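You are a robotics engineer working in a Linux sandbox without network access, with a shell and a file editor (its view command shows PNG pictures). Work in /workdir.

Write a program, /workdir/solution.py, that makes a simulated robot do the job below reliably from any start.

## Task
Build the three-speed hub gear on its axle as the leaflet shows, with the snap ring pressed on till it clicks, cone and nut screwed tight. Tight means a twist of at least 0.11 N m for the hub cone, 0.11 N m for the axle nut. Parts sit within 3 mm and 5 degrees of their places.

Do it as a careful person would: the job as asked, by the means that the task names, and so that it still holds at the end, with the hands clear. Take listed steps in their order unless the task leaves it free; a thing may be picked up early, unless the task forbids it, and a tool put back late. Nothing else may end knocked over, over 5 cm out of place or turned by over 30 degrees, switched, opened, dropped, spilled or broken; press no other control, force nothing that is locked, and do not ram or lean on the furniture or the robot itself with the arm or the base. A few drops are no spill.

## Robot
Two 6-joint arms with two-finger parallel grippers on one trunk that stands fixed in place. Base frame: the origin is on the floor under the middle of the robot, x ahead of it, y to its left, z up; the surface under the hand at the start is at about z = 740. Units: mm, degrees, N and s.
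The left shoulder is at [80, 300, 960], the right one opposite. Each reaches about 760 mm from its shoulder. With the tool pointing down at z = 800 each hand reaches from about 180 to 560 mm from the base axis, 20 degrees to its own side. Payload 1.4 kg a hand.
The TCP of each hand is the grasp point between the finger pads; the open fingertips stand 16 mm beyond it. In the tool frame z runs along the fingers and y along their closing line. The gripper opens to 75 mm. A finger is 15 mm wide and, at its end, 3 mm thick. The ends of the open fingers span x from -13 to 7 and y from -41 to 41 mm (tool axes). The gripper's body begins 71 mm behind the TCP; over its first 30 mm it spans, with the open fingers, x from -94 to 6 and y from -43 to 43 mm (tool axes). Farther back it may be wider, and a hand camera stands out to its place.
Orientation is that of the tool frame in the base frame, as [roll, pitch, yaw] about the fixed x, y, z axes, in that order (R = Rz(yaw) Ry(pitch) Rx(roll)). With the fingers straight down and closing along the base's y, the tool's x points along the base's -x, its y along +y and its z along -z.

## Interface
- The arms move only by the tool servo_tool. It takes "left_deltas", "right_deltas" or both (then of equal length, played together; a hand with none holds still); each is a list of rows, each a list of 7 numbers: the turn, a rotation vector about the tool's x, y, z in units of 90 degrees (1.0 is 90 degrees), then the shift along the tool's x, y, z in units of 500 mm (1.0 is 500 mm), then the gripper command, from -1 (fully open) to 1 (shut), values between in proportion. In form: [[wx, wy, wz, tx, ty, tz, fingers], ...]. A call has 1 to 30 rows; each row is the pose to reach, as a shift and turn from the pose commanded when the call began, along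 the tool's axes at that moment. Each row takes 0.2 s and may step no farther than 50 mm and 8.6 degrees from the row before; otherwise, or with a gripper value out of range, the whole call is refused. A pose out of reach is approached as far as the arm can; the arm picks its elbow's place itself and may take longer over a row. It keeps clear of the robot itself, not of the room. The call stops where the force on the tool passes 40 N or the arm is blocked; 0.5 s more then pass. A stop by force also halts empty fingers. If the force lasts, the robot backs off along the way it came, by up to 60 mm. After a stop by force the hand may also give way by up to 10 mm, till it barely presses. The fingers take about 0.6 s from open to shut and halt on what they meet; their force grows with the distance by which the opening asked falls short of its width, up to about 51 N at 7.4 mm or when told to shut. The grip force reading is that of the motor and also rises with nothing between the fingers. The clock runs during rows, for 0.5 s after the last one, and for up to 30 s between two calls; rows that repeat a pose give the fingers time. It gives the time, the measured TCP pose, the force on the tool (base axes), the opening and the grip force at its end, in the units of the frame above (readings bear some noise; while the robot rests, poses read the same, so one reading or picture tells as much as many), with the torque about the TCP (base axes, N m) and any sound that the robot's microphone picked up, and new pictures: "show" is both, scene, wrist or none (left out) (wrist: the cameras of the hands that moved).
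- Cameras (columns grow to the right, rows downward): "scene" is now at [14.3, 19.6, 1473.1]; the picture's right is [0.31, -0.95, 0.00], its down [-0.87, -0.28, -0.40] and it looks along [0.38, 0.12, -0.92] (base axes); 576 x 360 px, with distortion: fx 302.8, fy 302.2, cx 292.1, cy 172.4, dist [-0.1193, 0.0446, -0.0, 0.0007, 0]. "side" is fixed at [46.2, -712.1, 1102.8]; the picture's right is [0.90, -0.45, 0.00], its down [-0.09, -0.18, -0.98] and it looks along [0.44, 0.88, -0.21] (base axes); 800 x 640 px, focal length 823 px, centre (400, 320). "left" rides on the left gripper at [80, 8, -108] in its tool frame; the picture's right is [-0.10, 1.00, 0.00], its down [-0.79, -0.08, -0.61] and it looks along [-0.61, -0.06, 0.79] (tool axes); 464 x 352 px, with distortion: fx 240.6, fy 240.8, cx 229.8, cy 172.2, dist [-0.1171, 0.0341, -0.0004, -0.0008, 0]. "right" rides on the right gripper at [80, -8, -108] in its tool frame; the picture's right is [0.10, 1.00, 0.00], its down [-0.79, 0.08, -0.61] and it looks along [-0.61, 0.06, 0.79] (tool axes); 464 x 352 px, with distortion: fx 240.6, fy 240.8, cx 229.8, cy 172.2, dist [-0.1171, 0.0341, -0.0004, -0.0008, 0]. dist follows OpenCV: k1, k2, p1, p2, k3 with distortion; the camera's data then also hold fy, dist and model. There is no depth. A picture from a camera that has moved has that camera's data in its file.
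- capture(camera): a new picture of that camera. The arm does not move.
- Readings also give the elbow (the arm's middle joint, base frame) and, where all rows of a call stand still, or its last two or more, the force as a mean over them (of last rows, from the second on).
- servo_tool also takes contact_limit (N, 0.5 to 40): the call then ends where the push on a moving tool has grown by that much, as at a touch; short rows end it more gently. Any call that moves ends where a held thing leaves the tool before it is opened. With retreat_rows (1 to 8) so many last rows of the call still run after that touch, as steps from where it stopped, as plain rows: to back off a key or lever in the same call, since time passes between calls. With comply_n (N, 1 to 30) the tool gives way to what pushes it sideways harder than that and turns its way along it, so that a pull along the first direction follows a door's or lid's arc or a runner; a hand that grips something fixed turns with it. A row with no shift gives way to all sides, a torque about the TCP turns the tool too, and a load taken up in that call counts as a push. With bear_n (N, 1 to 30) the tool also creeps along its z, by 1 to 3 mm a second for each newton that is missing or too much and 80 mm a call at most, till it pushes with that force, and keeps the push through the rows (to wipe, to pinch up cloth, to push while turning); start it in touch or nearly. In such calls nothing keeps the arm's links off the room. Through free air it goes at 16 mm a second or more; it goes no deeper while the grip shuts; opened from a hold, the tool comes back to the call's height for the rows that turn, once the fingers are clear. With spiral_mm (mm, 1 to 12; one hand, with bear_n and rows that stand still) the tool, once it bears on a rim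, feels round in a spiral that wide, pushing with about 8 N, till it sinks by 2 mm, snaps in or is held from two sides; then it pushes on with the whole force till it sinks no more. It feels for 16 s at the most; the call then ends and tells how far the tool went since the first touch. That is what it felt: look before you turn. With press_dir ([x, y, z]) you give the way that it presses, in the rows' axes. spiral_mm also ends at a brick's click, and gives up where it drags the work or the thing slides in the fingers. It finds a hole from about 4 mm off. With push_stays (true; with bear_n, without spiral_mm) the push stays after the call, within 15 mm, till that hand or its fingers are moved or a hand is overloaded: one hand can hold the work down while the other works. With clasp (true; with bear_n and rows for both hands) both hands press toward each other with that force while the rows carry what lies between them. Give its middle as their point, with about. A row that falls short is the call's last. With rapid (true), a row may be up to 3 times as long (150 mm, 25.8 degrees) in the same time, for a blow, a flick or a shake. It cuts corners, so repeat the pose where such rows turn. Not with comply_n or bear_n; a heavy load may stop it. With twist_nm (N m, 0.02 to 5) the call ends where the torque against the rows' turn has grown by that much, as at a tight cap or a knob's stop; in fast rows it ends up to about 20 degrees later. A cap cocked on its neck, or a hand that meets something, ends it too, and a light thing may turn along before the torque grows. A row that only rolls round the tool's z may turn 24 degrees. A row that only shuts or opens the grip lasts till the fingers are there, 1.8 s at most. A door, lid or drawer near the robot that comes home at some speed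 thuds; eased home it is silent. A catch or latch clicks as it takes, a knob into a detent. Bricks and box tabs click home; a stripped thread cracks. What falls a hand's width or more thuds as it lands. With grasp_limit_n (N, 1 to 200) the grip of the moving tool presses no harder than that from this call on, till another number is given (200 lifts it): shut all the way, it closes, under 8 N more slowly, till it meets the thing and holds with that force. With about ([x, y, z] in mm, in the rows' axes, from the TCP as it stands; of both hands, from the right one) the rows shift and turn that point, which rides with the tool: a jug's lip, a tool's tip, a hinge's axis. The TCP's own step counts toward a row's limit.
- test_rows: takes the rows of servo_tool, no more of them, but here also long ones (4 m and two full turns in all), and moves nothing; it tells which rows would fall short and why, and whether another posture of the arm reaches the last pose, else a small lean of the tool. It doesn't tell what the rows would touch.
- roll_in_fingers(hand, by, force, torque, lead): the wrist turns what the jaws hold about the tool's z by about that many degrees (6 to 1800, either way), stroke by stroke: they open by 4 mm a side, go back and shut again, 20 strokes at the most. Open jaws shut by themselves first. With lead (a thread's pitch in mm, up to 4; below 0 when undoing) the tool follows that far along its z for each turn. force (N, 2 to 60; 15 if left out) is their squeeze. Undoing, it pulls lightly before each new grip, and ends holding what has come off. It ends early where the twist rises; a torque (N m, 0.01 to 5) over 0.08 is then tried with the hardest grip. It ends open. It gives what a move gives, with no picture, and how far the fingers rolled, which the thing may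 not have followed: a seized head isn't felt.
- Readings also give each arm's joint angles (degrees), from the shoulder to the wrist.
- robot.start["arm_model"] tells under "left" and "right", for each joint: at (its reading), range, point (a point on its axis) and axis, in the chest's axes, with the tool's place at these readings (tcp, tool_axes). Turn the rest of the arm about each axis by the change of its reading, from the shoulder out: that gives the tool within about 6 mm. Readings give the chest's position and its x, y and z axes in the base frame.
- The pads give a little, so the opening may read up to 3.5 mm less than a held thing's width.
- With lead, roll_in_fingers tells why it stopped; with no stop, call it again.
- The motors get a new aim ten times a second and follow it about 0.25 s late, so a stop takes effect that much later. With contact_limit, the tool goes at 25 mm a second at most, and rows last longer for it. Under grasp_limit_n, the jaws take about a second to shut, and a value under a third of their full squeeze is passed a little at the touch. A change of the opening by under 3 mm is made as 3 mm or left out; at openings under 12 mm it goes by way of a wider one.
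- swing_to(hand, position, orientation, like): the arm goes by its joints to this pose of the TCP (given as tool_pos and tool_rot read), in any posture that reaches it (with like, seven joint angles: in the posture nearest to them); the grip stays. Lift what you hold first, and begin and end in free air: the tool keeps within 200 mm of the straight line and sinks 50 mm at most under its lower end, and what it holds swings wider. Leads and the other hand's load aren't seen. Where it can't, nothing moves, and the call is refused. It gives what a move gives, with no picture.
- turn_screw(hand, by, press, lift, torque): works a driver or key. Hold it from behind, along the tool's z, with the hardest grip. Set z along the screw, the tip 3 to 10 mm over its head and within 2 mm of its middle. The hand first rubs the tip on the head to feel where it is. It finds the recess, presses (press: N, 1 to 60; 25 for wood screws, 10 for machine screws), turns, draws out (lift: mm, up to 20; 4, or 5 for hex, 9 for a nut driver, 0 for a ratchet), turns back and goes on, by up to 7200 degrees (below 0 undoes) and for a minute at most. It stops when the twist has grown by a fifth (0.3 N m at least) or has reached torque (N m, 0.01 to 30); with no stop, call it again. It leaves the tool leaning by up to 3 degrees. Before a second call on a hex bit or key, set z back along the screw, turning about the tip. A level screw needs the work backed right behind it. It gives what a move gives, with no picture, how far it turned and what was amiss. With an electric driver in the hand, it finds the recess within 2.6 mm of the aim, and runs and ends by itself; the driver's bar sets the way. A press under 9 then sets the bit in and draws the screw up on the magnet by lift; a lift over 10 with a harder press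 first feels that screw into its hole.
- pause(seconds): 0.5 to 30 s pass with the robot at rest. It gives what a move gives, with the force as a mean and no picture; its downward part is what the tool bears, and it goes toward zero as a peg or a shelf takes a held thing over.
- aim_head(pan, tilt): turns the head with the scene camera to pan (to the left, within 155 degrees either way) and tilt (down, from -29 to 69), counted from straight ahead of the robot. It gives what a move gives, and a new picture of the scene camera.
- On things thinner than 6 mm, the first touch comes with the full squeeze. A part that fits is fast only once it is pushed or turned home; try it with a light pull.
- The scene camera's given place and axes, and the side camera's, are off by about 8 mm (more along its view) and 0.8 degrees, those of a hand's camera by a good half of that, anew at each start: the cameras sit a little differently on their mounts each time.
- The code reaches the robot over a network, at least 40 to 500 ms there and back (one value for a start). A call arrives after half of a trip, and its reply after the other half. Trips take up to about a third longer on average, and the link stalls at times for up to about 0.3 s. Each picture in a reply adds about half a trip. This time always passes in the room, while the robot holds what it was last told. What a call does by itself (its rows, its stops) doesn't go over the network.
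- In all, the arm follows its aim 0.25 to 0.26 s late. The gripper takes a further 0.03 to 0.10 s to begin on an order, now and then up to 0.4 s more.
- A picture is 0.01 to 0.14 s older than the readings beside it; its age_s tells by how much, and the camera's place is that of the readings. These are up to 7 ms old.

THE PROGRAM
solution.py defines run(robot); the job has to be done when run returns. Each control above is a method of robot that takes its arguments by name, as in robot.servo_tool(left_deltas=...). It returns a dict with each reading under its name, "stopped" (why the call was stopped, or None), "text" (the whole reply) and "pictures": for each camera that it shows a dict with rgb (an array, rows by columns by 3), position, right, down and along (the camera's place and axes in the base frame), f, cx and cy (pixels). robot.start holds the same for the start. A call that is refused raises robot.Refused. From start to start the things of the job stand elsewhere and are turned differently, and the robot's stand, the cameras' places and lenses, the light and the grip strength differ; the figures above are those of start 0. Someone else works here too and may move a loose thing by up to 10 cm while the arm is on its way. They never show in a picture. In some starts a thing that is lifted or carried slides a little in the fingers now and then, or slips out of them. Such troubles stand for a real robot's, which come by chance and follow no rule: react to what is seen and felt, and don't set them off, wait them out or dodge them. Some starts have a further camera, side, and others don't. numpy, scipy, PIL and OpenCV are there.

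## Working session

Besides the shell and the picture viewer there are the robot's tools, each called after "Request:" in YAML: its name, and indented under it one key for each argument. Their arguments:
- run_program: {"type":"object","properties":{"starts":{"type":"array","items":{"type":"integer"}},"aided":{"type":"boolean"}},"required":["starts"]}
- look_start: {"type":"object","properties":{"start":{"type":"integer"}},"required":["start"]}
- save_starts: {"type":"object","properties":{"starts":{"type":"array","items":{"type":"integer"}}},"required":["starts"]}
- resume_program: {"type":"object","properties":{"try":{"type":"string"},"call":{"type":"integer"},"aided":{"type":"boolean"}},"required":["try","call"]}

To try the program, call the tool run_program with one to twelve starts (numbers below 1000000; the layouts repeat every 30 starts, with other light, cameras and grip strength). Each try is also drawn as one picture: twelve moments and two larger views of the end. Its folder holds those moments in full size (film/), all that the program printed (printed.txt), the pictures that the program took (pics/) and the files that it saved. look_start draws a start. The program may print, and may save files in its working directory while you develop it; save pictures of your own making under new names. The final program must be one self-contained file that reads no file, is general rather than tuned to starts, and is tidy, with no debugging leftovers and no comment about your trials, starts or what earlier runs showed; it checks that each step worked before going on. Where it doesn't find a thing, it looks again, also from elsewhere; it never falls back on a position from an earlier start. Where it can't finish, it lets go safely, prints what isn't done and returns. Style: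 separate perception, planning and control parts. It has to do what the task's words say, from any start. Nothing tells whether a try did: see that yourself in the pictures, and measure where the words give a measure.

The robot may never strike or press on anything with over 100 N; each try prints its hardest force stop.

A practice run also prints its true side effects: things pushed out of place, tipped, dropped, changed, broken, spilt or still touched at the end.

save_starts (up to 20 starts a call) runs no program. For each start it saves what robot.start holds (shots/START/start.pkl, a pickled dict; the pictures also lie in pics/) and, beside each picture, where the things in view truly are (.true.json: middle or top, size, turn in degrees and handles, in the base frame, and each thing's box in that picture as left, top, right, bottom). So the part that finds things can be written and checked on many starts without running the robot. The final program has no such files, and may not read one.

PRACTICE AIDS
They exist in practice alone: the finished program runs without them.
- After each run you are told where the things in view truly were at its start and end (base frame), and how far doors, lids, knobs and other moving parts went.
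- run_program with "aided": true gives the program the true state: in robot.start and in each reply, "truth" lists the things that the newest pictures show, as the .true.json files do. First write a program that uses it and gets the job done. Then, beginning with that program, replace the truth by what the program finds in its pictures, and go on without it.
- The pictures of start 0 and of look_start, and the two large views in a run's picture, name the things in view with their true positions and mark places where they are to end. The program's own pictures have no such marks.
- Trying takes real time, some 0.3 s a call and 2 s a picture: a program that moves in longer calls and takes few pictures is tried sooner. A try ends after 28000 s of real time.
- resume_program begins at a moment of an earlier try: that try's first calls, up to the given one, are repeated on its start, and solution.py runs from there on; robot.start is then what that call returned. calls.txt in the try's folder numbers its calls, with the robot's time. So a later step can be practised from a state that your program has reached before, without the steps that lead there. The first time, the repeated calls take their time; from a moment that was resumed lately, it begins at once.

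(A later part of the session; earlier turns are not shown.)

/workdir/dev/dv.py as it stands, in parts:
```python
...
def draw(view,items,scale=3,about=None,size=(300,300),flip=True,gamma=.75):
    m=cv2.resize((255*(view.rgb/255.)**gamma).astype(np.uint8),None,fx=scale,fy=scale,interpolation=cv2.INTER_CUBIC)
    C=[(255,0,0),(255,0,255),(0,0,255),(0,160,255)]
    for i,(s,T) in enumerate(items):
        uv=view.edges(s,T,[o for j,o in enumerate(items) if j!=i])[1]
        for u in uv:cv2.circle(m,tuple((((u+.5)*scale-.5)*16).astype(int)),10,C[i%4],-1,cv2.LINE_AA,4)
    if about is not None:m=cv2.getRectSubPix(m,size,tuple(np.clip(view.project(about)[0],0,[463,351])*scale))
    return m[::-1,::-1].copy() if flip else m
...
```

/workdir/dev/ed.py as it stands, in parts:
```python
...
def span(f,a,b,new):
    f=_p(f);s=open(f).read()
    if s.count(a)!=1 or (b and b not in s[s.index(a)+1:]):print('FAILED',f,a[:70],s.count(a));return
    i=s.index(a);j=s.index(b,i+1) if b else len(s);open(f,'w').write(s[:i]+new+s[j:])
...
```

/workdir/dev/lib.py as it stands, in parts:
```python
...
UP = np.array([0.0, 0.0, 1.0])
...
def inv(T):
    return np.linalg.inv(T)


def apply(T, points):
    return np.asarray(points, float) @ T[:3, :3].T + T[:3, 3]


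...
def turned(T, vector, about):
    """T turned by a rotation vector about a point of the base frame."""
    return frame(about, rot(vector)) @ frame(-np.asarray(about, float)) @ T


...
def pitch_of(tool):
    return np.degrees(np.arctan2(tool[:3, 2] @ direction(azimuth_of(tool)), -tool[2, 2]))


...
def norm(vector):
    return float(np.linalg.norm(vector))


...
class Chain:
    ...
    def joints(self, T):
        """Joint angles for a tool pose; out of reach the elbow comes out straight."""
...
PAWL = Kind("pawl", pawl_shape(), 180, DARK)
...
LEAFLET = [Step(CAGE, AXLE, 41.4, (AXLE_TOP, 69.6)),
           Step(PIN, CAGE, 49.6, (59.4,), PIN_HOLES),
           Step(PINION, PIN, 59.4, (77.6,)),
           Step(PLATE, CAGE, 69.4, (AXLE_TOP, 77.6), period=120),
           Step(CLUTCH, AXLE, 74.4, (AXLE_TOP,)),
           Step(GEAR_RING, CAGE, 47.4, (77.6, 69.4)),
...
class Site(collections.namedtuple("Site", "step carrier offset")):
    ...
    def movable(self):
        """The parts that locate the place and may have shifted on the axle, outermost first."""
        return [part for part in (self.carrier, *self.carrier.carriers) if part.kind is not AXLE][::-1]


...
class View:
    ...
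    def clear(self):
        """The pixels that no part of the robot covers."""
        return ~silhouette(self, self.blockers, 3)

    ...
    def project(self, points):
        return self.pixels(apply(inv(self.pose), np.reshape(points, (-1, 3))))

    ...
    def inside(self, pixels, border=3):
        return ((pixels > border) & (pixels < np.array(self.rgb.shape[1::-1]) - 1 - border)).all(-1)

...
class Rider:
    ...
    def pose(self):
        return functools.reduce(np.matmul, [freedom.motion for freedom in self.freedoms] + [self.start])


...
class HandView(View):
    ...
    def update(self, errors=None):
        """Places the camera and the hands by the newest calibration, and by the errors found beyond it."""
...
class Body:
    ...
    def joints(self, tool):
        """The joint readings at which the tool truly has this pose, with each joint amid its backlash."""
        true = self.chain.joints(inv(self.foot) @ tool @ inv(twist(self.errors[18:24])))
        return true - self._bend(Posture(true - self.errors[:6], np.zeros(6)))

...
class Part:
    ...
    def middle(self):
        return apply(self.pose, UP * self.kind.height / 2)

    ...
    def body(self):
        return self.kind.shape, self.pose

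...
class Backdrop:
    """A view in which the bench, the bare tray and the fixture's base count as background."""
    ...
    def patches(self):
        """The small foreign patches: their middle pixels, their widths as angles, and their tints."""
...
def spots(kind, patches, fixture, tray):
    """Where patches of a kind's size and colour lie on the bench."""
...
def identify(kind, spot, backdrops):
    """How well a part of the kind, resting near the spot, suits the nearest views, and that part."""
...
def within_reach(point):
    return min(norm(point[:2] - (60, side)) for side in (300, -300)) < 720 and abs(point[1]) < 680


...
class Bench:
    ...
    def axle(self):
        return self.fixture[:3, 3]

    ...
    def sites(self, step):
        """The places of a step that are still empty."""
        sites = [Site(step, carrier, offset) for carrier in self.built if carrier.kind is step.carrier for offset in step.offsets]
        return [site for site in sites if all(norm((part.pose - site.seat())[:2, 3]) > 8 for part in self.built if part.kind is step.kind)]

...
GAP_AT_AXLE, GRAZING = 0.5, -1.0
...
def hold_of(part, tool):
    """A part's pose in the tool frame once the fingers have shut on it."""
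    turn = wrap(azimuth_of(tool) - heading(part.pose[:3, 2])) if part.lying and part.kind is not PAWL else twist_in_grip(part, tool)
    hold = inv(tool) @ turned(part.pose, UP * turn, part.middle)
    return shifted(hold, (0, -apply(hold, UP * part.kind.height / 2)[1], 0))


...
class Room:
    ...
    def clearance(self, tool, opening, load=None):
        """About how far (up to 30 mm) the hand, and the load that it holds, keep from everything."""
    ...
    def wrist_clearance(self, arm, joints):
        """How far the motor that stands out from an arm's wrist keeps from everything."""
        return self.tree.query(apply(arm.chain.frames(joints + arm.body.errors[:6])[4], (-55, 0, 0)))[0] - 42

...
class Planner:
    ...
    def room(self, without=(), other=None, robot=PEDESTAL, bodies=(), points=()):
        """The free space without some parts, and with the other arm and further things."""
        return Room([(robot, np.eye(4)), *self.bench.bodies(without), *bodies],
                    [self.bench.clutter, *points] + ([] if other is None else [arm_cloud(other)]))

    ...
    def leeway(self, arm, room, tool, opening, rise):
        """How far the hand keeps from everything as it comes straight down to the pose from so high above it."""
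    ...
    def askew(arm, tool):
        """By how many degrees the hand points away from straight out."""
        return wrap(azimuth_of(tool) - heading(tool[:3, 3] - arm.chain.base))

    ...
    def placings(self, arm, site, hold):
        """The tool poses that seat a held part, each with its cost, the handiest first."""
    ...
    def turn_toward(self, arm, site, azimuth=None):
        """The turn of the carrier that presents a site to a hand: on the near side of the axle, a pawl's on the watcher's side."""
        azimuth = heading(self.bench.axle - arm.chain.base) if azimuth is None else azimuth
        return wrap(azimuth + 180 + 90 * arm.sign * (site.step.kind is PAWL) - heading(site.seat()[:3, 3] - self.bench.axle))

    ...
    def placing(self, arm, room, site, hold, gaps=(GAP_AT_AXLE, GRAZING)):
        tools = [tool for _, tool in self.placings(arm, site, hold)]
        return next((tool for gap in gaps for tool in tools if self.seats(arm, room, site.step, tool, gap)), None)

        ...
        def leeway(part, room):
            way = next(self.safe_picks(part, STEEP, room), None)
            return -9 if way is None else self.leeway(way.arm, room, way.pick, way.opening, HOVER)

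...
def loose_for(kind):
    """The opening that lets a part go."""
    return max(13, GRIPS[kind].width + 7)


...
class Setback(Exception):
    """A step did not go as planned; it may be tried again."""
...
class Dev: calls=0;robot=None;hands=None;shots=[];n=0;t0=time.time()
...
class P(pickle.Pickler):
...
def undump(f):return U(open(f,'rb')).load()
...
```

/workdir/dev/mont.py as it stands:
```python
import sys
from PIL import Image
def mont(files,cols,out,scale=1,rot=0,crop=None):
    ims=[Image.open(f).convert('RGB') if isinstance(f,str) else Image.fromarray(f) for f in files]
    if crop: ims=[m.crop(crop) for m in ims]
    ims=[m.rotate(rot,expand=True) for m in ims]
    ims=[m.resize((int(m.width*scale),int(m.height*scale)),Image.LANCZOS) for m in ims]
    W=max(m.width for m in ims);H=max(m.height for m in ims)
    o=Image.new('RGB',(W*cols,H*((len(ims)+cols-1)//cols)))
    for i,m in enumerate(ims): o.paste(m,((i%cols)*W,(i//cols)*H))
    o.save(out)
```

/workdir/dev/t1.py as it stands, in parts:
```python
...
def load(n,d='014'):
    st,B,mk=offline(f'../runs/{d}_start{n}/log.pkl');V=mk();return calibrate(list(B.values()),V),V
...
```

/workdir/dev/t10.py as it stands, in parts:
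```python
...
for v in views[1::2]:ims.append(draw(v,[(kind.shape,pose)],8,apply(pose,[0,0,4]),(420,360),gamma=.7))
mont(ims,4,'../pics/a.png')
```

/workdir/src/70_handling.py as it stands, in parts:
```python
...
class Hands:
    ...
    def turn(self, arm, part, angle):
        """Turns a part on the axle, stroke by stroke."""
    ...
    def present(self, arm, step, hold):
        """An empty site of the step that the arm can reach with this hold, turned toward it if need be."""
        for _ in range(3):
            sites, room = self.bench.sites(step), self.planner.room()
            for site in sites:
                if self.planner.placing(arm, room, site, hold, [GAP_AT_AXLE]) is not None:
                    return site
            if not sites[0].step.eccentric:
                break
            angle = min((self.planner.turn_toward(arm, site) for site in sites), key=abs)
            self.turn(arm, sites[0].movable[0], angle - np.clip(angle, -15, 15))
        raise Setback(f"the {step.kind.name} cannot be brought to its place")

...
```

```bash
cd /workdir/dev; cat > t30.py <<'E'
from dv import *
for d in ('067_start18','067_start49'):
    _,h=undump(f'../runs/{d}/cp_built4.pkl');Dev.hands=h;P=h.planner;b=h.bench
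    step=[s for s in LEAFLET if s.kind is PAWL][0]
    site=b.sites(step)[0];parts=[p for p in b.loose if p.kind is PAWL]
    part,way=next((p,w) for p in parts for w in [P.way(p,site)] if w);arm=way.arm;hold=hold_of(part,way.pick)
    print(d,b.axle.round(),arm.side,pitch_of(way.pick),[round(P.turn_toward(arm,s)) for s in b.sites(step)],[p.middle.round() for p in parts])
    car=site.carrier;p0=car.pose.copy();best=min((P.turn_toward(arm,s) for s in b.sites(step)),key=abs)
    for res in(-25,-20,-15,-10,-5,0,5,10,15,20,25):
        car.pose=turned(p0,UP*(best-res),b.axle);room=P.room()
        s=min(b.sites(step),key=lambda s:abs(P.turn_toward(arm,s)))
        L=P.placings(arm,s,hold)
        print(res,[(round(P.askew(arm,t)),round(P.leeway(arm,room,t,loose_for(PAWL),38.8),1),round(room.clearance(t,13),1),round(room.wrist_clearance(arm,arm.body.joints(t)))) for _,t in L])
E
./py t30.py
```

```text
067_start18 [407.  66. 740.] right 38.0 [126, -56] [array([511., -64., 747.]), array([ 500., -206.,  747.])]
-25 [(22, np.float64(0.2), np.float64(0.2), 118)]
-20 [(17, np.float64(0.2), np.float64(0.2), 119)]
-15 [(12, np.float64(0.2), np.float64(0.2), 120)]
-10 [(7, np.float64(0.2), np.float64(0.2), 121)]
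-5 [(2, np.float64(0.2), np.float64(0.2), 122)]
0 [(-3, np.float64(0.3), np.float64(0.3), 122)]
5 [(-8, np.float64(0.3), np.float64(0.3), 123)]
10 [(-13, np.float64(0.4), np.float64(0.4), 123)]
15 [(-18, np.float64(0.6), np.float64(0.6), 124)]
20 [(-23, np.float64(0.6), np.float64(0.6), 124)]
25 [(-28, np.float64(0.4), np.float64(0.4), 125)]
067_start49 [453. -65. 740.] left 44.0 [125, -61] [array([ 301., -277.,  747.]), array([ 317., -375.,  747.])]
-25 [(24, np.float64(1.1), np.float64(1.5), 127)]
-20 [(19, np.float64(1.1), np.float64(1.5), 127)]
-15 [(14, np.float64(1.1), np.float64(1.4), 126)]
-10 [(9, np.float64(1.1), np.float64(1.5), 125)]
-5 [(4, np.float64(1.1), np.float64(1.5), 125)]
0 [(-1, np.float64(1.1), np.float64(1.5), 124)]
5 [(-6, np.float64(1.2), np.float64(1.5), 123)]
10 [(-11, np.float64(1.2), np.float64(1.6), 122)]
15 [(-16, np.float64(1.2), np.float64(1.6), 121)]
20 [(-22, np.float64(1.2), np.float64(1.6), 121)]
25 [(-27, np.float64(1.3), np.float64(1.6), 120)]
```

```bash
cd /workdir/dev; cat > e.py <<'E'
from ed import *
span('70_handling.py','''        for _ in range(3):
            sites, room = self.bench.sites(step), self.planner.room()''','''        raise Setback(f"the {step.kind.name} cannot be brought to its place")''','''        for _ in range(3):
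            sites, room = self.bench.sites(step), self.planner.room()
            angle = step.eccentric * min((self.planner.turn_toward(arm, site) for site in sites), key=abs)
            for site in sites:
                if self.planner.placing(arm, room, site, hold, [GAP_AT_AXLE if abs(angle) > 20 else GRAZING]) is not None:
                    return site
            if abs(angle) < 5:
                break
            self.turn(arm, sites[0].movable[0], angle - np.clip(angle / 2, -15, 15))
''')
E
cat ed.py | head -30; ./py e.py; sed -n '/def present/,/def bring/p' ../src/70_handling.py; cd ../runs; grep -h -c "left the tool\|slipped" 0{56,57,58,59,6?}_start*/log.txt | head -0; for f in 0{56,57,58,59,60,61,62,63,64,65,66}_start*/log.txt; do awk -v f=$f '/ way | detour /{w=$2" "$3" "$4} /SETBACK/ && /left the tool|slipped|held thing/{print f, $1, w}' $f; done
```

```text
import os
def _p(f):return '/workdir/'+(f if '/' in f else 'src/'+f)
def sub(f,a,b):
    f=_p(f);s=open(f).read()
    if s.count(a)!=1:print('FAILED',f,a[:70],s.count(a));return
    open(f,'w').write(s.replace(a,b))
def span(f,a,b,new):
    f=_p(f);s=open(f).read()
    if s.count(a)!=1 or (b and b not in s[s.index(a)+1:]):print('FAILED',f,a[:70],s.count(a));return
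    i=s.index(a);j=s.index(b,i+1) if b else len(s);open(f,'w').write(s[:i]+new+s[j:])
def add(f,t):open(_p(f),'a').write(t)
    def present(self, arm, step, hold):
        """An empty site of the step that the arm can reach with this hold, turned toward it if need be."""
        for _ in range(3):
            sites, room = self.bench.sites(step), self.planner.room()
            angle = step.eccentric * min((self.planner.turn_toward(arm, site) for site in sites), key=abs)
            for site in sites:
                if self.planner.placing(arm, room, site, hold, [GAP_AT_AXLE if abs(angle) > 20 else GRAZING]) is not None:
                    return site
            if abs(angle) < 5:
                break
            self.turn(arm, sites[0].movable[0], angle - np.clip(angle / 2, -15, 15))
        raise Setback(f"the {step.kind.name} cannot be brought to its place")

    def bring(self, arm, site):
057_start49/log.txt c2546 way ball race
060_start32/log.txt c156 way planet cage
060_start32/log.txt c1359 way hub cone
061_start115/log.txt c1053 way sprocket driver
064_start128/log.txt c155 way planet cage
064_start148/log.txt c874 way pawl right
064_start148/log.txt c1476 way pawl right
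066_start12/log.txt c830 way sliding clutch
066_start17/log.txt c1077 way sprocket right
066_start176/log.txt c234 way planet cage
066_start24/log.txt c921 way pawl right
066_start24/log.txt c1501 detour pawl left
066_start24/log.txt c1711 way ball ring
066_start24/log.txt c2053 way ball race
066_start29/log.txt c166 way planet cage
066_start29/log.txt c272 way planet cage
066_start29/log.txt c987 way clutch spring
```

```bash
cd /workdir/runs; for f in 0{60,61,62,63,64,65,66}_start*/log.txt; do echo "$f: $(awk '/ way | detour /{w=$3"_"$4} /SETBACK/{ $1="";$2=""; printf "[%s:%s] ", w, substr($0,3,38)} /DONE|FAILED/{printf $2}' $f)"; done | cut -c1-420
```

```text
060_start32/log.txt: [planet_cage:the left arm stopped: stopped in row 5] [pinion_pin:the pinion pin is held so that it cann] [pinion_pin:the pinion pin is held so that it cann] [hub_cone:the left arm stopped: stopped in row 5] [hub_cone:the parts at the axle do not look as t] [hub_cone:the hub cone is not on the axle] [hub_cone:the hub cone is not where it was] [hub_cone:the hub cone is not where it was] [hub_cone:t
060_start86/log.txt: [pawl_right:the pawl is not where it was] [there_is:there is no way to take the pawl] [there_is:there is no way to take the pawl] [there_is:there is no way to take the pawl] [there_is:there is no way to take the pawl] [there_is:there is no way to take the pawl] [there_is:there is no way to take the pawl] [there_is:there is no way to take the pawl] FAILED
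061_start115/log.txt: [sprocket_driver:the left arm stopped: stopped (left ha] DONE
061_start116/log.txt: [cage_plate:the cage plate does not go in] [cage_plate:the cage plate does not go in] [cage_plate:the cage plate does not go in] [cage_plate:the cage plate does not go in] [cage_plate:the cage plate does not go in] [cage_plate:the cage plate does not go in] [cage_plate:the cage plate does not go in] [cage_plate:the cage plate does not go in] FAILED
061_start118/log.txt: [clutch_spring:the clutch spring is not where it was] [clutch_spring:the clutch spring is not where it was] [clutch_spring:the clutch spring is not where it was] [cage_plate:the parts at the axle do not look as t] [cage_plate:the cage plate does not go in] [cage_plate:the cage plate does not go in] [cage_plate:the cage plate does not go in] [cage_plate:the cage plate does not go in] [cage_plate:
061_start131/log.txt: [cage_plate:the parts at the axle do not look as t] [pawl_left:the pawl has shifted in the fingers] [pawl_left:the pawl is held so that it cannot be ] [ball_ring:the ball ring is not where it was] DONE
061_start69/log.txt: [planet_pinion:the planet pinion is not where it was] [there_is:there is no way to take the pawl] [there_is:there is no way to take the pawl] [there_is:there is no way to take the pawl] [there_is:there is no way to take the pawl] [there_is:there is no way to take the pawl] [there_is:there is no way to take the pawl] [there_is:there is no way to take the pawl] [there_is:there is no way to take the
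061_start90/log.txt: [pawl_right:the fingers missed the pawl] [axle_nut:the fingers missed the axle nut] DONE
061_start97/log.txt: [pawl_right:the right arm stopped: stopped in row ] [pawl_right:the fingers missed the pawl] [pawl_right:the pawl is not where it was] [pawl_left:the pawl is not where it was] DONE
061_start98/log.txt: [cage_plate:the cage plate does not go in] [cage_plate:the cage plate does not go in] [cage_plate:the parts at the axle do not look as t] [cage_plate:the cage plate has shifted in the fing] [pawl_right:the right arm stopped: out of reach] [pawl_right:the right arm stopped: out of reach] [pawl_right:the right arm stopped: out of reach] [pawl_right:the right arm stopped: out of reach] [pawl_right:t
062_start116/log.txt: 
063_start0/log.txt: 
064_start120/log.txt: [pawl_right:the pawl is not where it was] [pawl_left:the pawl is not where it was] [pawl_left:the pawl is not where it was] [pawl_left:the pawl was not found] [pawl_left:the pawl was not found] [pawl_left:the pawl was not found] [pawl_left:the pawl was not found] [pawl_left:the pawl was not found] [pawl_left:the pawl was not found] FAILED
064_start123/log.txt: [pawl_right:the parts at the axle do not look as t] [pawl_right:the parts at the axle do not look as t] [pawl_right:the parts at the axle do not look as t] [pawl_right:the parts at the axle do not look as t] DONE
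064_start127/log.txt: [pawl_left:the fingers missed the pawl] DONE
064_start128/log.txt: [planet_cage:the right arm stopped: stopped in row ] [planet_cage:the right arm stopped: stopped in row ] [planet_cage:the right arm stopped: stopped in row ] [planet_cage:the right arm stopped: stopped in row ] [planet_cage:the right arm stopped: stopped in row ] [planet_cage:the right arm stopped: stopped in row ] [planet_cage:the right arm stopped: stopped in row ] [planet_cage:the right arm 
064_start129/log.txt: [pawl_right:the parts at the axle do not look as t] [pawl_right:the parts at the axle do not look as t] [pawl_right:the parts at the axle do not look as t] DONE
064_start146/log.txt: [pawl_right:the pawl is not where it was] [pawl_right:the pawl is not where it was] [pawl_right:the pawl is not where it was] [pawl_right:the pawl was not found] [there_is:there is no way to take the pawl] [there_is:there is no way to take the pawl] [there_is:there is no way to take the pawl] [there_is:there is no way to take the pawl] FAILED
064_start147/log.txt: [planet_pinion:the left arm has no clear way] [planet_pinion:the left arm has no clear way] [planet_pinion:the left arm has no clear way] [planet_pinion:the left arm has no clear way] [planet_pinion:the left arm has no clear way] [planet_pinion:the left arm has no clear way] [planet_pinion:the left arm has no clear way] [planet_pinion:the left arm has no clear way] FAILED
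064_start148/log.txt: [pawl_right:the right arm stopped: stopped in row ] [pawl_right:the parts at the axle do not look as t] [pawl_right:the parts at the axle do not look as t] [pawl_right:the parts at the axle do not look as t] [pawl_right:the pawl is not where it was] [pawl_right:the right arm stopped: stopped in row ] [pawl_right:the left arm stopped: stopped in row 1] [pawl_left:the fingers missed the pawl] [the
065_start127/log.txt: 
065_start147/log.txt: 
066_start12/log.txt: [planet_cage:the planet cage is not where it was] [sliding_clutch:the right arm stopped: stopped in row ] [pawl_right:the fingers missed the pawl] DONE
066_start15/log.txt: 
066_start17/log.txt: [sprocket_right:the right arm stopped: stopped in row ] DONE
066_start176/log.txt: [planet_cage:the left arm stopped: stopped in row 5] [pawl_right:the fingers missed the pawl] [pawl_right:the right arm stopped: stopped in row ] [pawl_right:the right arm stopped: stopped in row ] [pawl_right:the right arm stopped: stopped in row ] [pawl_right:the right arm stopped: stopped in row ] [pawl_right:the right arm stopped: stopped in row ] [pawl_right:the right arm stopped: stopped i
066_start178/log.txt: [clutch_spring:the fingers do not get round the clutc] [pawl_left:the parts at the axle do not look as t] [pawl_left:the fingers missed the pawl] [pawl_left:the fingers missed the pawl] [pawl_left:the fingers missed the pawl] [pawl_left:the pawl is not on the axle] [pawl_left:the pawl was not found] [pawl_left:the pawl was not found] [pawl_left:the pawl was not found] FAILED
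066_start18/log.txt: [pawl_right:the parts at the axle do not look as t] [pawl_right:the parts at the axle do not look as t] DONE
066_start24/log.txt: [pawl_left:the fingers missed the pawl] [pawl_right:the right arm stopped: stopped in row ] [pawl_left:the left arm stopped: stopped in row 1] [pawl_left:the fingers missed the pawl] [ball_ring:the left arm stopped: stopped in row 1] [ball_race:the right arm stopped: stopped in row ] [there_is:there is no way to take the ball race] [there_is:there is no way to take the ball race] [there_is:there 
066_start29/log.txt: [planet_cage:the left arm stopped: stopped in row 5] [planet_cage:the left arm stopped: stopped in row 7] [clutch_spring:the left arm stopped: stopped in row 5] [pawl_left:the fingers missed the pawl] [pawl_right:the fingers missed the pawl] DONE
```

```bash
cd /workdir/runs; for s in 12 17 44; do echo == $s; awk '/DROPPED sprocket [0-9[]/{p=1} p' 067_start$s/log.txt | grep -v "closing in\|checkpoint\|TEXT" | head -24 | cut -c1-170; done
```

```text
== 12
   c1981 DROPPED sprocket [335.4  45.8 844. ]
   c1982 SETBACK test drop
   c2065 stock sprocket 0.1 [337.3  49.1 742.5] False -59.3
   c2065 way sprocket left 17.0 -38.0 -15.8
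   c2076 nearby 0.1 0.0 267.2 0.0
[79 c2076] locate sprocket 0.06 [-57.  -87.4  -0.3] tilt [-0. -0.] yaw -37.4 0.0
   c2076 SETBACK the sprocket is not where it was
   c2159 stock sprocket 0.0 [337.3  49.1 742.5] False -59.3
   c2159 way sprocket right 30.0 7.0 44.2
   c2169 nearby 0.0 0.1 182.7 0.1
[80 c2169] locate sprocket 0.04 [-59.8 -94.    0.2] tilt [-0.  0.] yaw -50.6 0.0
   c2169 SETBACK the sprocket is not where it was
   c2252 SETBACK the sprocket was not found
   c2332 SETBACK the sprocket was not found
   c2412 SETBACK the sprocket was not found
   c2492 SETBACK the sprocket was not found
   c2492 GAVEUP the sprocket could not be fitted
   c2492 way snap ring right 26.0 -4.7 0.7
[81 c2502] locate snap ring 0.88 [   9.5 -322.3   21. ] tilt [0.2 0.6] yaw 0.4 0.0
[82 c2506] locate snap ring 0.88 [   9.8 -321.5   21.5] tilt [-0.1  0.4] yaw 0.6 0.0
[83 c2509] locate snap ring 0.89 [   9.8 -321.1   21.3] tilt [-0.3  0.3] yaw 0.7 0.0
   c2510 gripped 41.7 43.9 43.9
[84 c2522] gauge snap ring 0.7 [ -0.7  -1.3 158.9] tilt [ 0.3 -0.3] yaw 40.1 | [0.71 0.79 0.68 0.7 ] 0.85 [ 4.2  0.1 17.9] [ -0.2  -0.5  91.5 -22.4]
   c2522 hold [ 4.2  0.1 17.9] [ 4.8  0.  18.2]
== 17
== 44
   c768 DROPPED sprocket [441.7  96.8 924.5]
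   c769 SETBACK test drop
   c852 stock sprocket 0.1 [ 497.3 -335.8  742.5] False 21.0
   c852 way sprocket right 38.0 -51.1 12.5
   c862 nearby 0.1 0.1 299.2 0.1
[67 c862] locate sprocket 0.08 [  44.2 -507.9   -0.4] tilt [0. 0.] yaw 41.1 0.04
   c862 SETBACK the sprocket is not where it was
   c945 stock sprocket 0.1 [ 497.3 -335.8  742.5] False 21.0
   c945 way sprocket right 38.0 -51.1 12.5
   c955 nearby 0.1 0.1 302.5 0.2
[68 c955] locate sprocket 0.08 [  51.  -509.3   -0.4] tilt [-0. -0.] yaw 11.8 0.03
   c955 SETBACK the sprocket is not where it was
   c1038 stock sprocket 0.0 [ 497.3 -335.8  742.5] False 21.0
   c1038 way sprocket right 38.0 -51.1 12.5
   c1048 nearby 0.1 0.1 301.3 0.1
[69 c1048] locate sprocket 0.11 [  48.5 -511.8   -0.3] tilt [-0.1  0. ] yaw 29.7 0.04
   c1048 SETBACK the sprocket is not where it was
   c1131 SETBACK the sprocket was not found
   c1211 SETBACK the sprocket was not found
   c1291 SETBACK the sprocket was not found
   c1371 SETBACK the sprocket was not found
   c1371 GAVEUP the sprocket could not be fitted
   c1371 way snap ring left 30.0 2.6 3.3
[70 c1381] locate snap ring 0.88 [ -16.5 -301.9   21.6] tilt [-0.2  0.6] yaw -6.0 0.0
```

```bash
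cd /workdir/dev; ls ../runs/067_start{12,17,44}/sweep*; cat > sw.py <<'E'
# show the nearest sweep views of a point: sw.py RUNDIR:sweep:x,y,z ... [s= w= n=]
from dv import *
o=dict(s='3',w='330',n='4');o.update(a.split('=') for a in sys.argv[1:] if '=' in a);ims=[]
for a in [a for a in sys.argv[1:] if ':' in a]:
    d,sw,p=a.split(':');p=np.array(eval(p),float);V=undump(f'../runs/{d}/sweep{sw}.pkl')
    V=[v for v in sorted(V,key=lambda v:norm(v.pose[:3,3]-p)) if v.inside(v.project(p)[0],10) and apply(inv(v.pose),p)[2]>0 and v.clear[tuple(v.project(p)[0].astype(int)[::-1])]][:int(o['n'])]
    for v in V:
        m=draw(v,[],float(o['s']),p,(int(o['w']),)*2);cv2.putText(m,f'{d[4:]} {norm(v.pose[:3,3]-p):.0f}',(3,14),0,.5,(255,255,0));ims.append(m)
    ims+=[np.zeros((int(o['w']),)*2+(3,),np.uint8)]*(int(o['n'])-len(V))
mont(ims,int(o['n']),'../pics/a.png')
E
grep -n "DROPPED\|SETBACK" ../runs/067_start{12,17,29,53}/log.txt | cut -c9-130
```

```text
../runs/067_start12/sweep1097.pkl
../runs/067_start12/sweep1195.pkl
../runs/067_start12/sweep1275.pkl
../runs/067_start12/sweep1355.pkl
../runs/067_start12/sweep1435.pkl
../runs/067_start12/sweep1515.pkl
../runs/067_start12/sweep1595.pkl
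../runs/067_start12/sweep1960.pkl
../runs/067_start12/sweep2065.pkl
../runs/067_start12/sweep2159.pkl
../runs/067_start12/sweep2252.pkl
../runs/067_start12/sweep2332.pkl
../runs/067_start12/sweep2412.pkl
../runs/067_start12/sweep2492.pkl
../runs/067_start12/sweep2712.pkl
../runs/067_start12/sweep295.pkl
../runs/067_start12/sweep388.pkl
../runs/067_start12/sweep493.pkl
../runs/067_start12/sweep586.pkl
../runs/067_start12/sweep688.pkl
../runs/067_start12/sweep781.pkl
../runs/067_start12/sweep878.pkl
../runs/067_start17/sweep1026.pkl
../runs/067_start17/sweep1119.pkl
../runs/067_start17/sweep1212.pkl
../runs/067_start17/sweep1292.pkl
../runs/067_start17/sweep1372.pkl
../runs/067_start17/sweep1452.pkl
../runs/067_start17/sweep1673.pkl
../runs/067_start17/sweep318.pkl
../runs/067_start17/sweep539.pkl
../runs/067_start17/sweep933.pkl
../runs/067_start44/sweep1038.pkl
../runs/067_start44/sweep1131.pkl
../runs/067_start44/sweep1211.pkl
../runs/067_start44/sweep1291.pkl
../runs/067_start44/sweep1371.pkl
../runs/067_start44/sweep1546.pkl
../runs/067_start44/sweep440.pkl
../runs/067_start44/sweep852.pkl
../runs/067_start44/sweep945.pkl
067_start12/log.txt:52:   c211 DROPPED sliding clutch [396.7  98.9 917.5]
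067_start12/log.txt:53:   c212 SETBACK test drop
067_start12/log.txt:60:   c305 SETBACK the sliding clutch is not where it was
067_start12/log.txt:73:   c410 SETBACK the sliding clutch is not where it was
067_start12/log.txt:80:   c503 SETBACK the sliding clutch is not where it was
067_start12/log.txt:91:   c605 SETBACK the sliding clutch is not where it was
067_start12/log.txt:98:   c698 SETBACK the sliding clutch is not where it was
067_start12/log.txt:107:   c795 SETBACK the sliding clutch is not where it was
067_start12/log.txt:114:   c888 SETBACK the sliding clutch is not where it was
067_start12/log.txt:168:   c1012 SETBACK the parts at the axle do not look as they should
067_start12/log.txt:173:   c1110 SETBACK the clutch spring is not on the axle
067_start12/log.txt:176:   c1195 SETBACK the clutch spring was not found
067_start12/log.txt:179:   c1275 SETBACK the clutch spring was not found
067_start12/log.txt:182:   c1355 SETBACK the clutch spring was not found
067_start12/log.txt:185:   c1435 SETBACK the clutch spring was not found
067_start12/log.txt:188:   c1515 SETBACK the clutch spring was not found
067_start12/log.txt:191:   c1595 SETBACK the clutch spring was not found
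067_start12/log.txt:305:   c1876 SETBACK the left arm stopped: stopped in row 5 (left hand): the held thing left the tool;
067_start12/log.txt:318:   c1981 DROPPED sprocket [335.4  45.8 844. ]
067_start12/log.txt:319:   c1982 SETBACK test drop
067_start12/log.txt:326:   c2076 SETBACK the sprocket is not where it was
067_start12/log.txt:333:   c2169 SETBACK the sprocket is not where it was
067_start12/log.txt:336:   c2252 SETBACK the sprocket was not found
067_start12/log.txt:339:   c2332 SETBACK the sprocket was not found
067_start12/log.txt:342:   c2412 SETBACK the sprocket was not found
067_start12/log.txt:345:   c2492 SETBACK the sprocket was not found
067_start12/log.txt:403:   c2628 DROPPED hub cone [373.2 146.5 916. ]
067_start12/log.txt:404:   c2629 SETBACK test drop
067_start17/log.txt:51:   c234 DROPPED sliding clutch [456.3 124.4 906.7]
067_start17/log.txt:52:   c235 SETBACK test drop
067_start17/log.txt:110:   c454 DROPPED clutch spring [593.6 -15.8 784.5]
067_start17/log.txt:111:   c455 SETBACK test drop
067_start17/log.txt:234:   c850 SETBACK the right arm stopped: stopped in row 9 (right hand): the held thing left the tool
067_start17/log.txt:241:   c943 SETBACK the sprocket is not where it was
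067_start17/log.txt:248:   c1036 SETBACK the sprocket is not where it was
067_start17/log.txt:255:   c1129 SETBACK the sprocket is not where it was
067_start17/log.txt:258:   c1212 SETBACK the sprocket was not found
067_start17/log.txt:261:   c1292 SETBACK the sprocket was not found
067_start17/log.txt:264:   c1372 SETBACK the sprocket was not found
067_start17/log.txt:267:   c1452 SETBACK the sprocket was not found
067_start17/log.txt:328:   c1588 DROPPED hub cone [479.9 282.7 784.8]
067_start17/log.txt:329:   c1589 SETBACK test drop
067_start29/log.txt:95:   c348 DROPPED clutch spring [492.6 -54.5 912.8]
067_start29/log.txt:96:   c349 SETBACK test drop
067_start29/log.txt:100:   c432 SETBACK there is no way to take the clutch spring
067_start29/log.txt:103:   c432 SETBACK there is no way to take the clutch spring
067_start29/log.txt:106:   c512 SETBACK there is no way to take the clutch spring
067_start29/log.txt:109:   c512 SETBACK there is no way to take the clutch spring
067_start29/log.txt:112:   c512 SETBACK there is no way to take the clutch spring
067_start29/log.txt:115:   c592 SETBACK there is no way to take the clutch spring
067_start29/log.txt:118:   c592 SETBACK there is no way to take the clutch spring
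067_start29/log.txt:255:   c902 SETBACK the ball ring does not go in
067_start29/log.txt:327:   c1031 SETBACK the ball ring does not go in
067_start29/log.txt:412:   c1200 SETBACK the ball ring does not go in
067_start29/log.txt:488:   c1333 SETBACK the ball ring does not go in
067_start29/log.txt:567:   c1489 SETBACK the ball ring does not go in
067_start29/log.txt:639:   c1617 SETBACK the ball ring does not go in
067_start29/log.txt:721:   c1777 SETBACK the ball ring does not go in
067_start29/log.txt:791:   c1903 SETBACK the ball ring does not go in
067_start53/log.txt:103:   c356 DROPPED clutch spring [ 572.4 -168.4  858.2]
067_start53/log.txt:104:   c357 SETBACK test drop
067_start53/log.txt:261:   c834 DROPPED snap ring [499.5 -39.4 910.4]
067_start53/log.txt:262:   c835 SETBACK test drop
067_start53/log.txt:266:   c918 SETBACK there is no way to take the snap ring
067_start53/log.txt:269:   c918 SETBACK there is no way to take the snap ring
067_start53/log.txt:272:   c998 SETBACK there is no way to take the snap ring
067_start53/log.txt:275:   c998 SETBACK there is no way to take the snap ring
067_start53/log.txt:278:   c998 SETBACK there is no way to take the snap ring
067_start53/log.txt:281:   c1078 SETBACK there is no way to take the snap ring
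067_start53/log.txt:284:   c1078 SETBACK there is no way to take the snap ring
067_start53/log.txt:320:   c1157 SETBACK the fingers do not get round the hub cone
067_start53/log.txt:335:   c1186 DROPPED hub cone [593.1  60.5 856.2]
067_start53/log.txt:336:   c1187 SETBACK test drop
```

```bash
cd /workdir/dev; rm -f ../pics/a.png; ./py sw.py 067_start12:2065:371,-19,767 067_start17:933:520,-131,761 067_start44:852:447,-19,759 067_start12:295:499,127,749 w=300 s=2.5
```

```text
(no output)
```

View /workdir/pics/a.png

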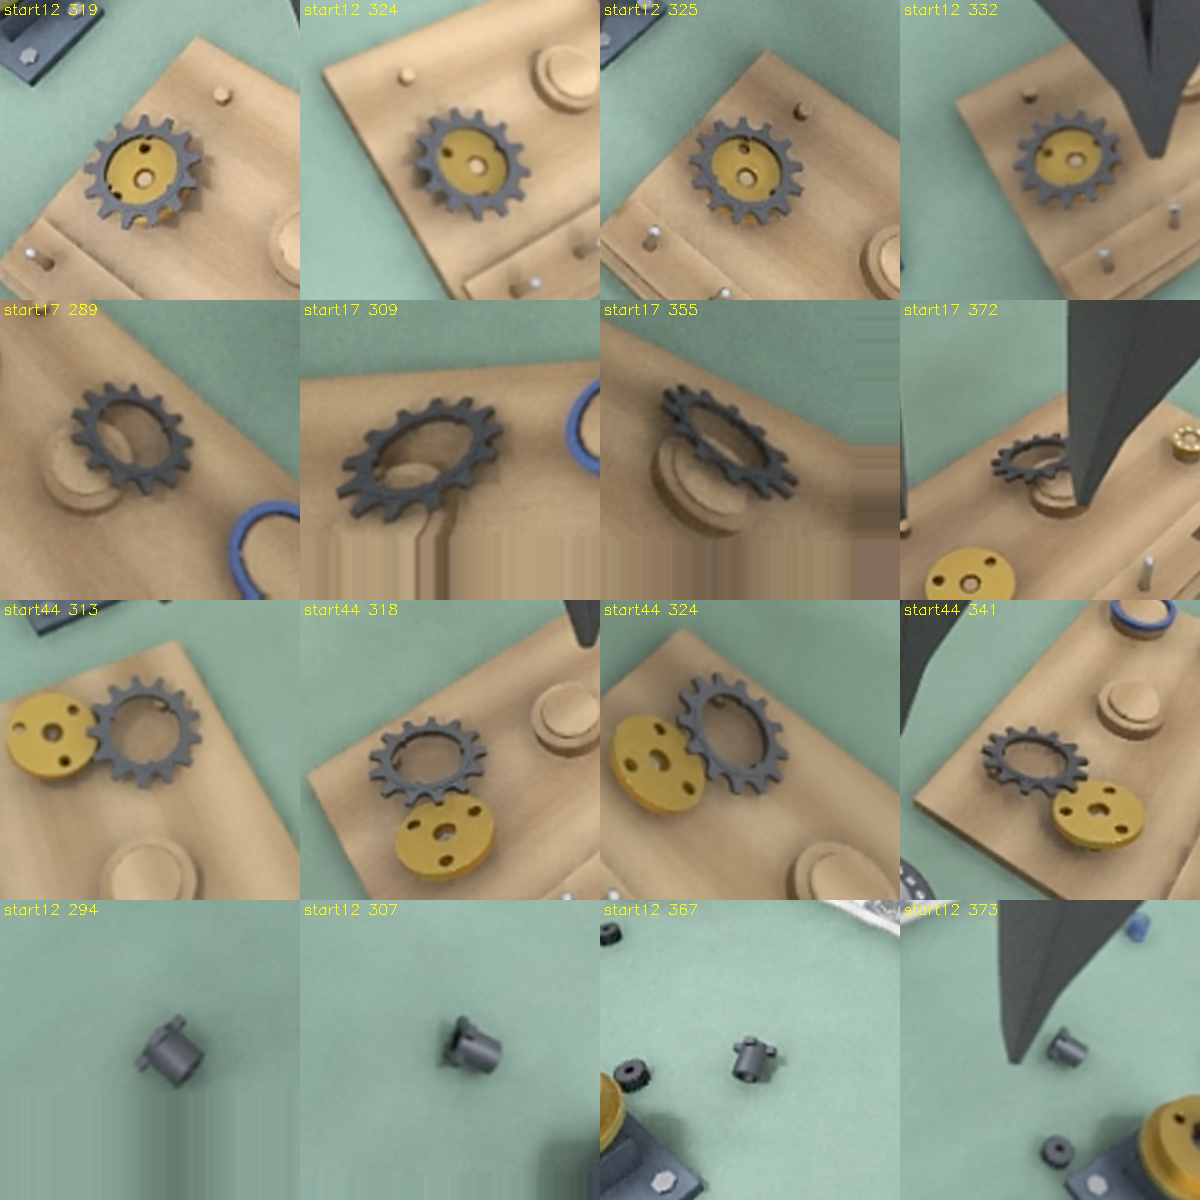

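```bash
cd /workdir/dev; cat > t31.py <<'E'
from dv import *
C=[('067_start12',1982,2065,(371,-19,767)),('067_start17',850,933,(520,-131,761)),('067_start44',769,852,(447,-19,759)),('067_start12',212,295,(499,127,749))]
ims=[]
for d,cp,sw,p in C:
    _,h=undump(f'../runs/{d}/cp_setback{cp}.pkl');Dev.hands=h;b=h.bench;V=undump(f'../runs/{d}/sweep{sw}.pkl')
    kind=next(a.load.kind for a in h.arms if a.load);known=[q.body for q in b.on_tray+b.loose+b.built[1:]]
    B=[Backdrop(v,b.fixture,b.tray,known) for v in V];P=[(o.view,x) for o in B for x in o.patches()]
    print(d,kind.name,p)
    for s in spots(kind,P,b.fixture,b.tray):
        if within_reach(s):
            sc,q=identify(kind,s,B)
            if sc>.03 or norm(s-p)<40:print('  ',s.round(),round(sc,2),q and q.middle.round())
    p=np.array(p,float)
    for o in [o for o in sorted(B,key=lambda o:norm(o.view.pose[:3,3]-p)) if o.view.inside(o.view.project(p)[0],10)][:4]:
        v=o.view;v.rgb=np.uint8(np.dstack([o.foreign*255,o.foreign*255*o.free,80+0*o.foreign+100*~o.free]));ims.append(draw(v,[],2.5,p,(300,300)))
mont(ims,4,'../pics/a.png')
E
rm -f ../pics/a.png; ./py t31.py
```

```text
067_start12 sprocket (371, -19, 767)
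   [ 424. -429.  740.] 0.06 [ 431. -429.  743.]
   [ 447. -370.  740.] 0.03 [ 448. -365.  742.]
   [ 471. -667.  740.] 0.07 [ 472. -679.  742.]
   [ 433. -452.  740.] 0.05 [ 433. -453.  743.]
067_start17 sprocket (520, -131, 761)
   [ 523. -118.  750.] 0.06 [ 521. -123.  752.]
   [ 507. -475.  740.] 0.07 [ 498. -475.  742.]
   [ 499. -385.  740.] 0.08 [ 495. -380.  742.]
   [ 490. -505.  740.] 0.03 [ 497. -509.  742.]
   [ 475. -543.  740.] 0.09 [ 476. -556.  743.]
   [ 514. -384.  740.] 0.04 [ 501. -389.  742.]
   [ 511. -409.  740.] 0.07 [ 499. -405.  742.]
067_start44 sprocket (447, -19, 759)
   [449. -23. 750.] 0.06 [451.  -8. 752.]
   [ 501. -338.  740.] 0.09 [ 497. -336.  742.]
   [ 505. -421.  740.] 0.07 [ 508. -418.  743.]
   [ 497. -448.  740.] 0.04 [ 506. -444.  743.]
   [ 539. -649.  740.] 0.04 [ 552. -665.  743.]
   [ 520. -327.  740.] 0.04 [ 507. -336.  742.]
   [ 518. -352.  740.] 0.06 [ 505. -348.  742.]
   [ 489. -360.  740.] 0.04 [ 495. -353.  743.]
067_start12 sliding clutch (499, 127, 749)
   [493. 118. 740.] 0.2 [494. 118. 749.]
   [ 304. -311.  740.] 0.06 [ 307. -310.  749.]
   [ 418. -352.  740.] 0.05 [ 419. -348.  750.]
   [ 422. -429.  740.] 0.06 [ 417. -434.  749.]
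   [ 411. -440.  740.] 0.06 [ 413. -438.  750.]
   [ 326. -449.  740.] 0.06 [ 326. -451.  750.]
   [ 487. -664.  740.] 0.06 [ 479. -671.  749.]
   [ 462. -664.  740.] 0.05 [ 469. -670.  749.]
   [ 440. -426.  740.] 0.06 [ 434. -427.  749.]
```

View /workdir/pics/a.png

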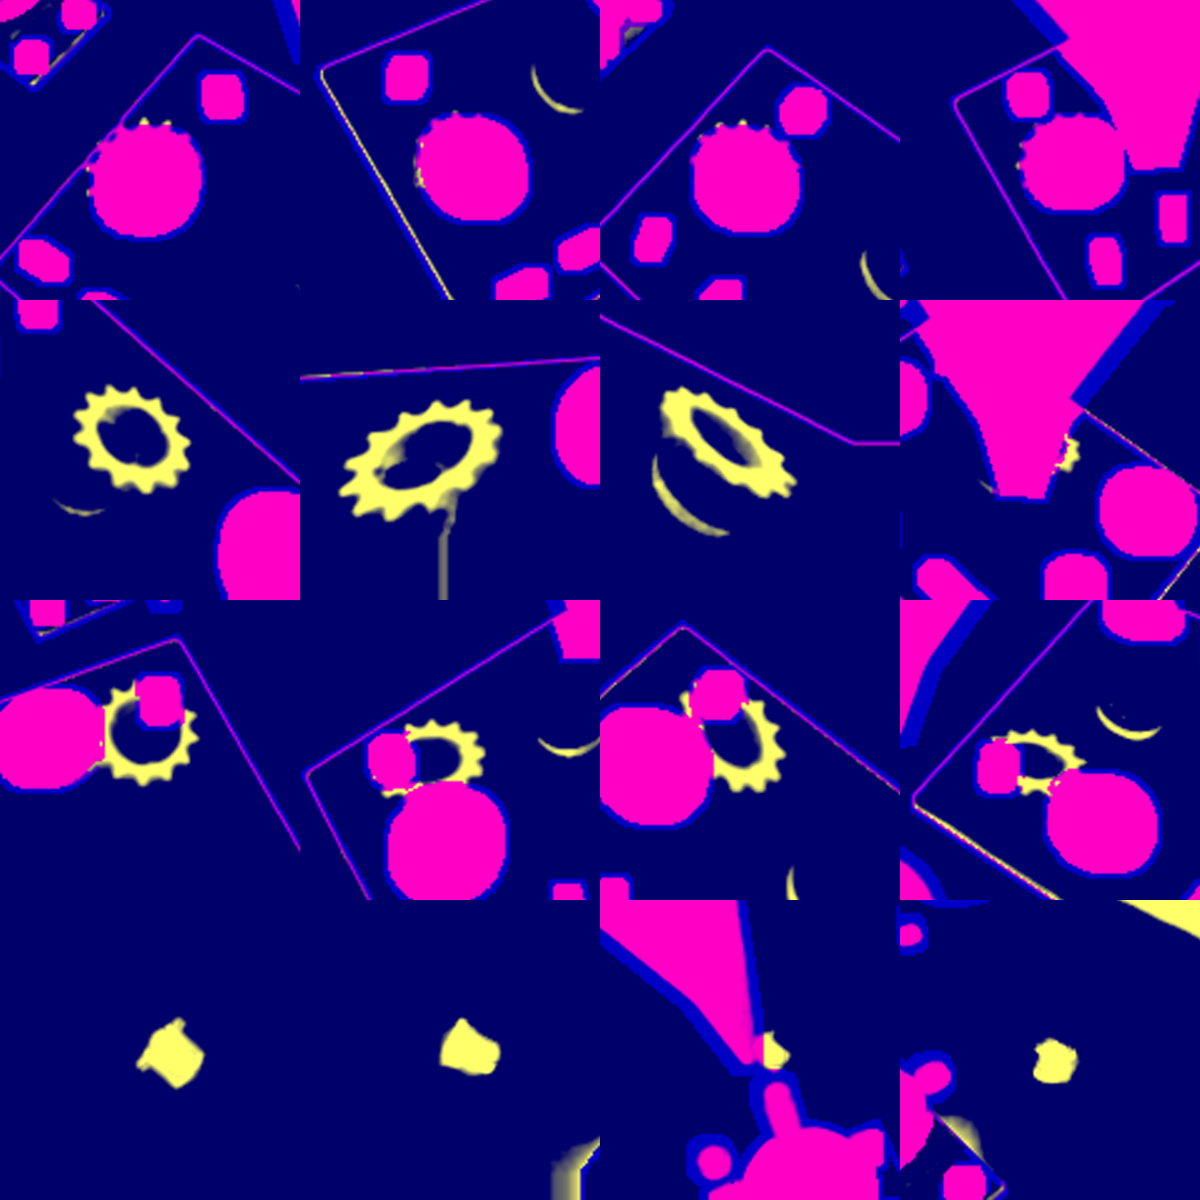

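```bash
cd /workdir/runs; for f in 0{57,60,61,64,66,67}_start*/log.txt; do awk -v f=$f '/ way | detour /{w=$3"_"$4} /gripped/{g=substr($1,2)} /SHORT/ && /left the tool/{print f, w, "calls after grip", $2-g, $7,$8}' $f; done | grep -v "hub_cone calls after grip [1-9][0-9]\|axle_nut calls after grip [1-9][0-9]" | cut -c1-120; grep -h "left the tool" 066_start29/log.txt | head -1 | cut -c1-400
```

```text
057_start49/log.txt ball_ring calls after grip 2 the held
057_start49/log.txt ball_race calls after grip 1 5 (right
060_start32/log.txt planet_cage calls after grip 1 5 (left
060_start32/log.txt hub_cone calls after grip 1 5 (left
061_start115/log.txt sprocket_driver calls after grip 2 the held
064_start128/log.txt planet_cage calls after grip 23 10 (right
064_start148/log.txt pawl_right calls after grip 22 1 (right
064_start148/log.txt pawl_right calls after grip 5 16 (right
066_start12/log.txt sliding_clutch calls after grip 3 7 (right
066_start17/log.txt sprocket_right calls after grip 3 10 (right
066_start176/log.txt planet_cage calls after grip 3 5 (left
066_start24/log.txt pawl_right calls after grip 1 5 (right
066_start24/log.txt pawl_left calls after grip 3 13 (left
066_start24/log.txt ball_ring calls after grip 3 12 (left
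066_start24/log.txt ball_race calls after grip 1 5 (right
066_start29/log.txt planet_cage calls after grip 1 5 (left
066_start29/log.txt planet_cage calls after grip 3 7 (left
066_start29/log.txt clutch_spring calls after grip 1 5 (left
067_start12/log.txt sprocket_left calls after grip 1 5 (left
067_start17/log.txt sprocket_right calls after grip 3 9 (right
067_start24/log.txt axle_nut calls after grip 1 5 (left
  SHORT 166 stopped stopped in row 5 (left hand): the held thing left the tool; the commanded pose is now the measured one
```

```bash
cd /workdir/dev; sed -n 95,101p ../runs/067_start29/log.txt | cut -c1-120; sed -n 261,267p ../runs/067_start53/log.txt | cut -c1-120;  sed -n 160,176p ../runs/067_start12/log.txt | cut -c1-160; ./py -c "
from dv import *
for d,c in(('067_start29','setback349'),('067_start53','setback835'),('067_start12','setback1012')):
    _,h=undump(f'../runs/{d}/cp_{c}.pkl');print(h.bench.axle)
"
```

```text
   c348 DROPPED clutch spring [492.6 -54.5 912.8]
   c349 SETBACK test drop
checkpoint setback349 call 349 t 539
   c432 stock clutch spring 0.1 [494.5 -54.6 748.6] False 23.3
checkpoint recovered432 call 432 t 596
   c432 SETBACK there is no way to take the clutch spring
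checkpoint setback432 call 432 t 609
   c834 DROPPED snap ring [499.5 -39.4 910.4]
   c835 SETBACK test drop
checkpoint setback835 call 835 t 917
   c918 stock snap ring 0.1 [549.2 -81.6 752.2] False 0.0
checkpoint recovered918 call 918 t 961
   c918 SETBACK there is no way to take the snap ring
checkpoint setback918 call 918 t 963
   c992 lined [-0.5  1.  -2.1]
   c993 lined [0.1 0.6 1.9]
   c994 lined [1.  0.3 4.3]
   c995 lined [ 0.2 -0.6  0.6]
   c996 ENTER clutch spring 146.7 [-0.9 -0.5 -4.3] [-2.5, -3.4, 0.6]
[38 c999] gauge clutch spring 0.65 [  0.4  -0.3 142. ] tilt [0.4 0.8] yaw 16.0 | [0.69 0.74 0.65] 0.76 [ 8.   0.1 25.6]
   c1006 SEAT clutch spring [ 0.9 -0.3 -1.2] [0.7, 0.0, 1.4]
[39 c1012] gauge clutch spring 0.24 [ 0.5 -1.2 87.9] tilt [ 0.4 -0.4] yaw 16.2 | [0.7  0.75 0.24] 0.61 
   c1012 SETBACK the parts at the axle do not look as they should
checkpoint setback1012 call 1012 t 942
   c1097 stock sliding clutch 0.1 [ 420.8 -347.4  749.5] False 45.0
checkpoint recovered1097 call 1097 t 990
[40 c1110] revisit clutch spring 0.2 [ 0.   0.  88.6] tilt [0. 0.] yaw 16.0 [0.2]
   c1110 SETBACK the clutch spring is not on the axle
checkpoint setback1110 call 1110 t 1000
checkpoint recovered1195 call 1195 t 1047
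   c1195 SETBACK the clutch spring was not found
[518.29 -75.1  740.  ]
[518.85 -15.12 740.  ]
[398.63 125.32 740.  ]
```

```bash
cd /workdir/dev; rm -f ../pics/a.png; ./py sw.py 067_start29:432:505,-65,820 067_start53:918:540,-60,760 w=380 s=2.5
```

```text
(no output)
```

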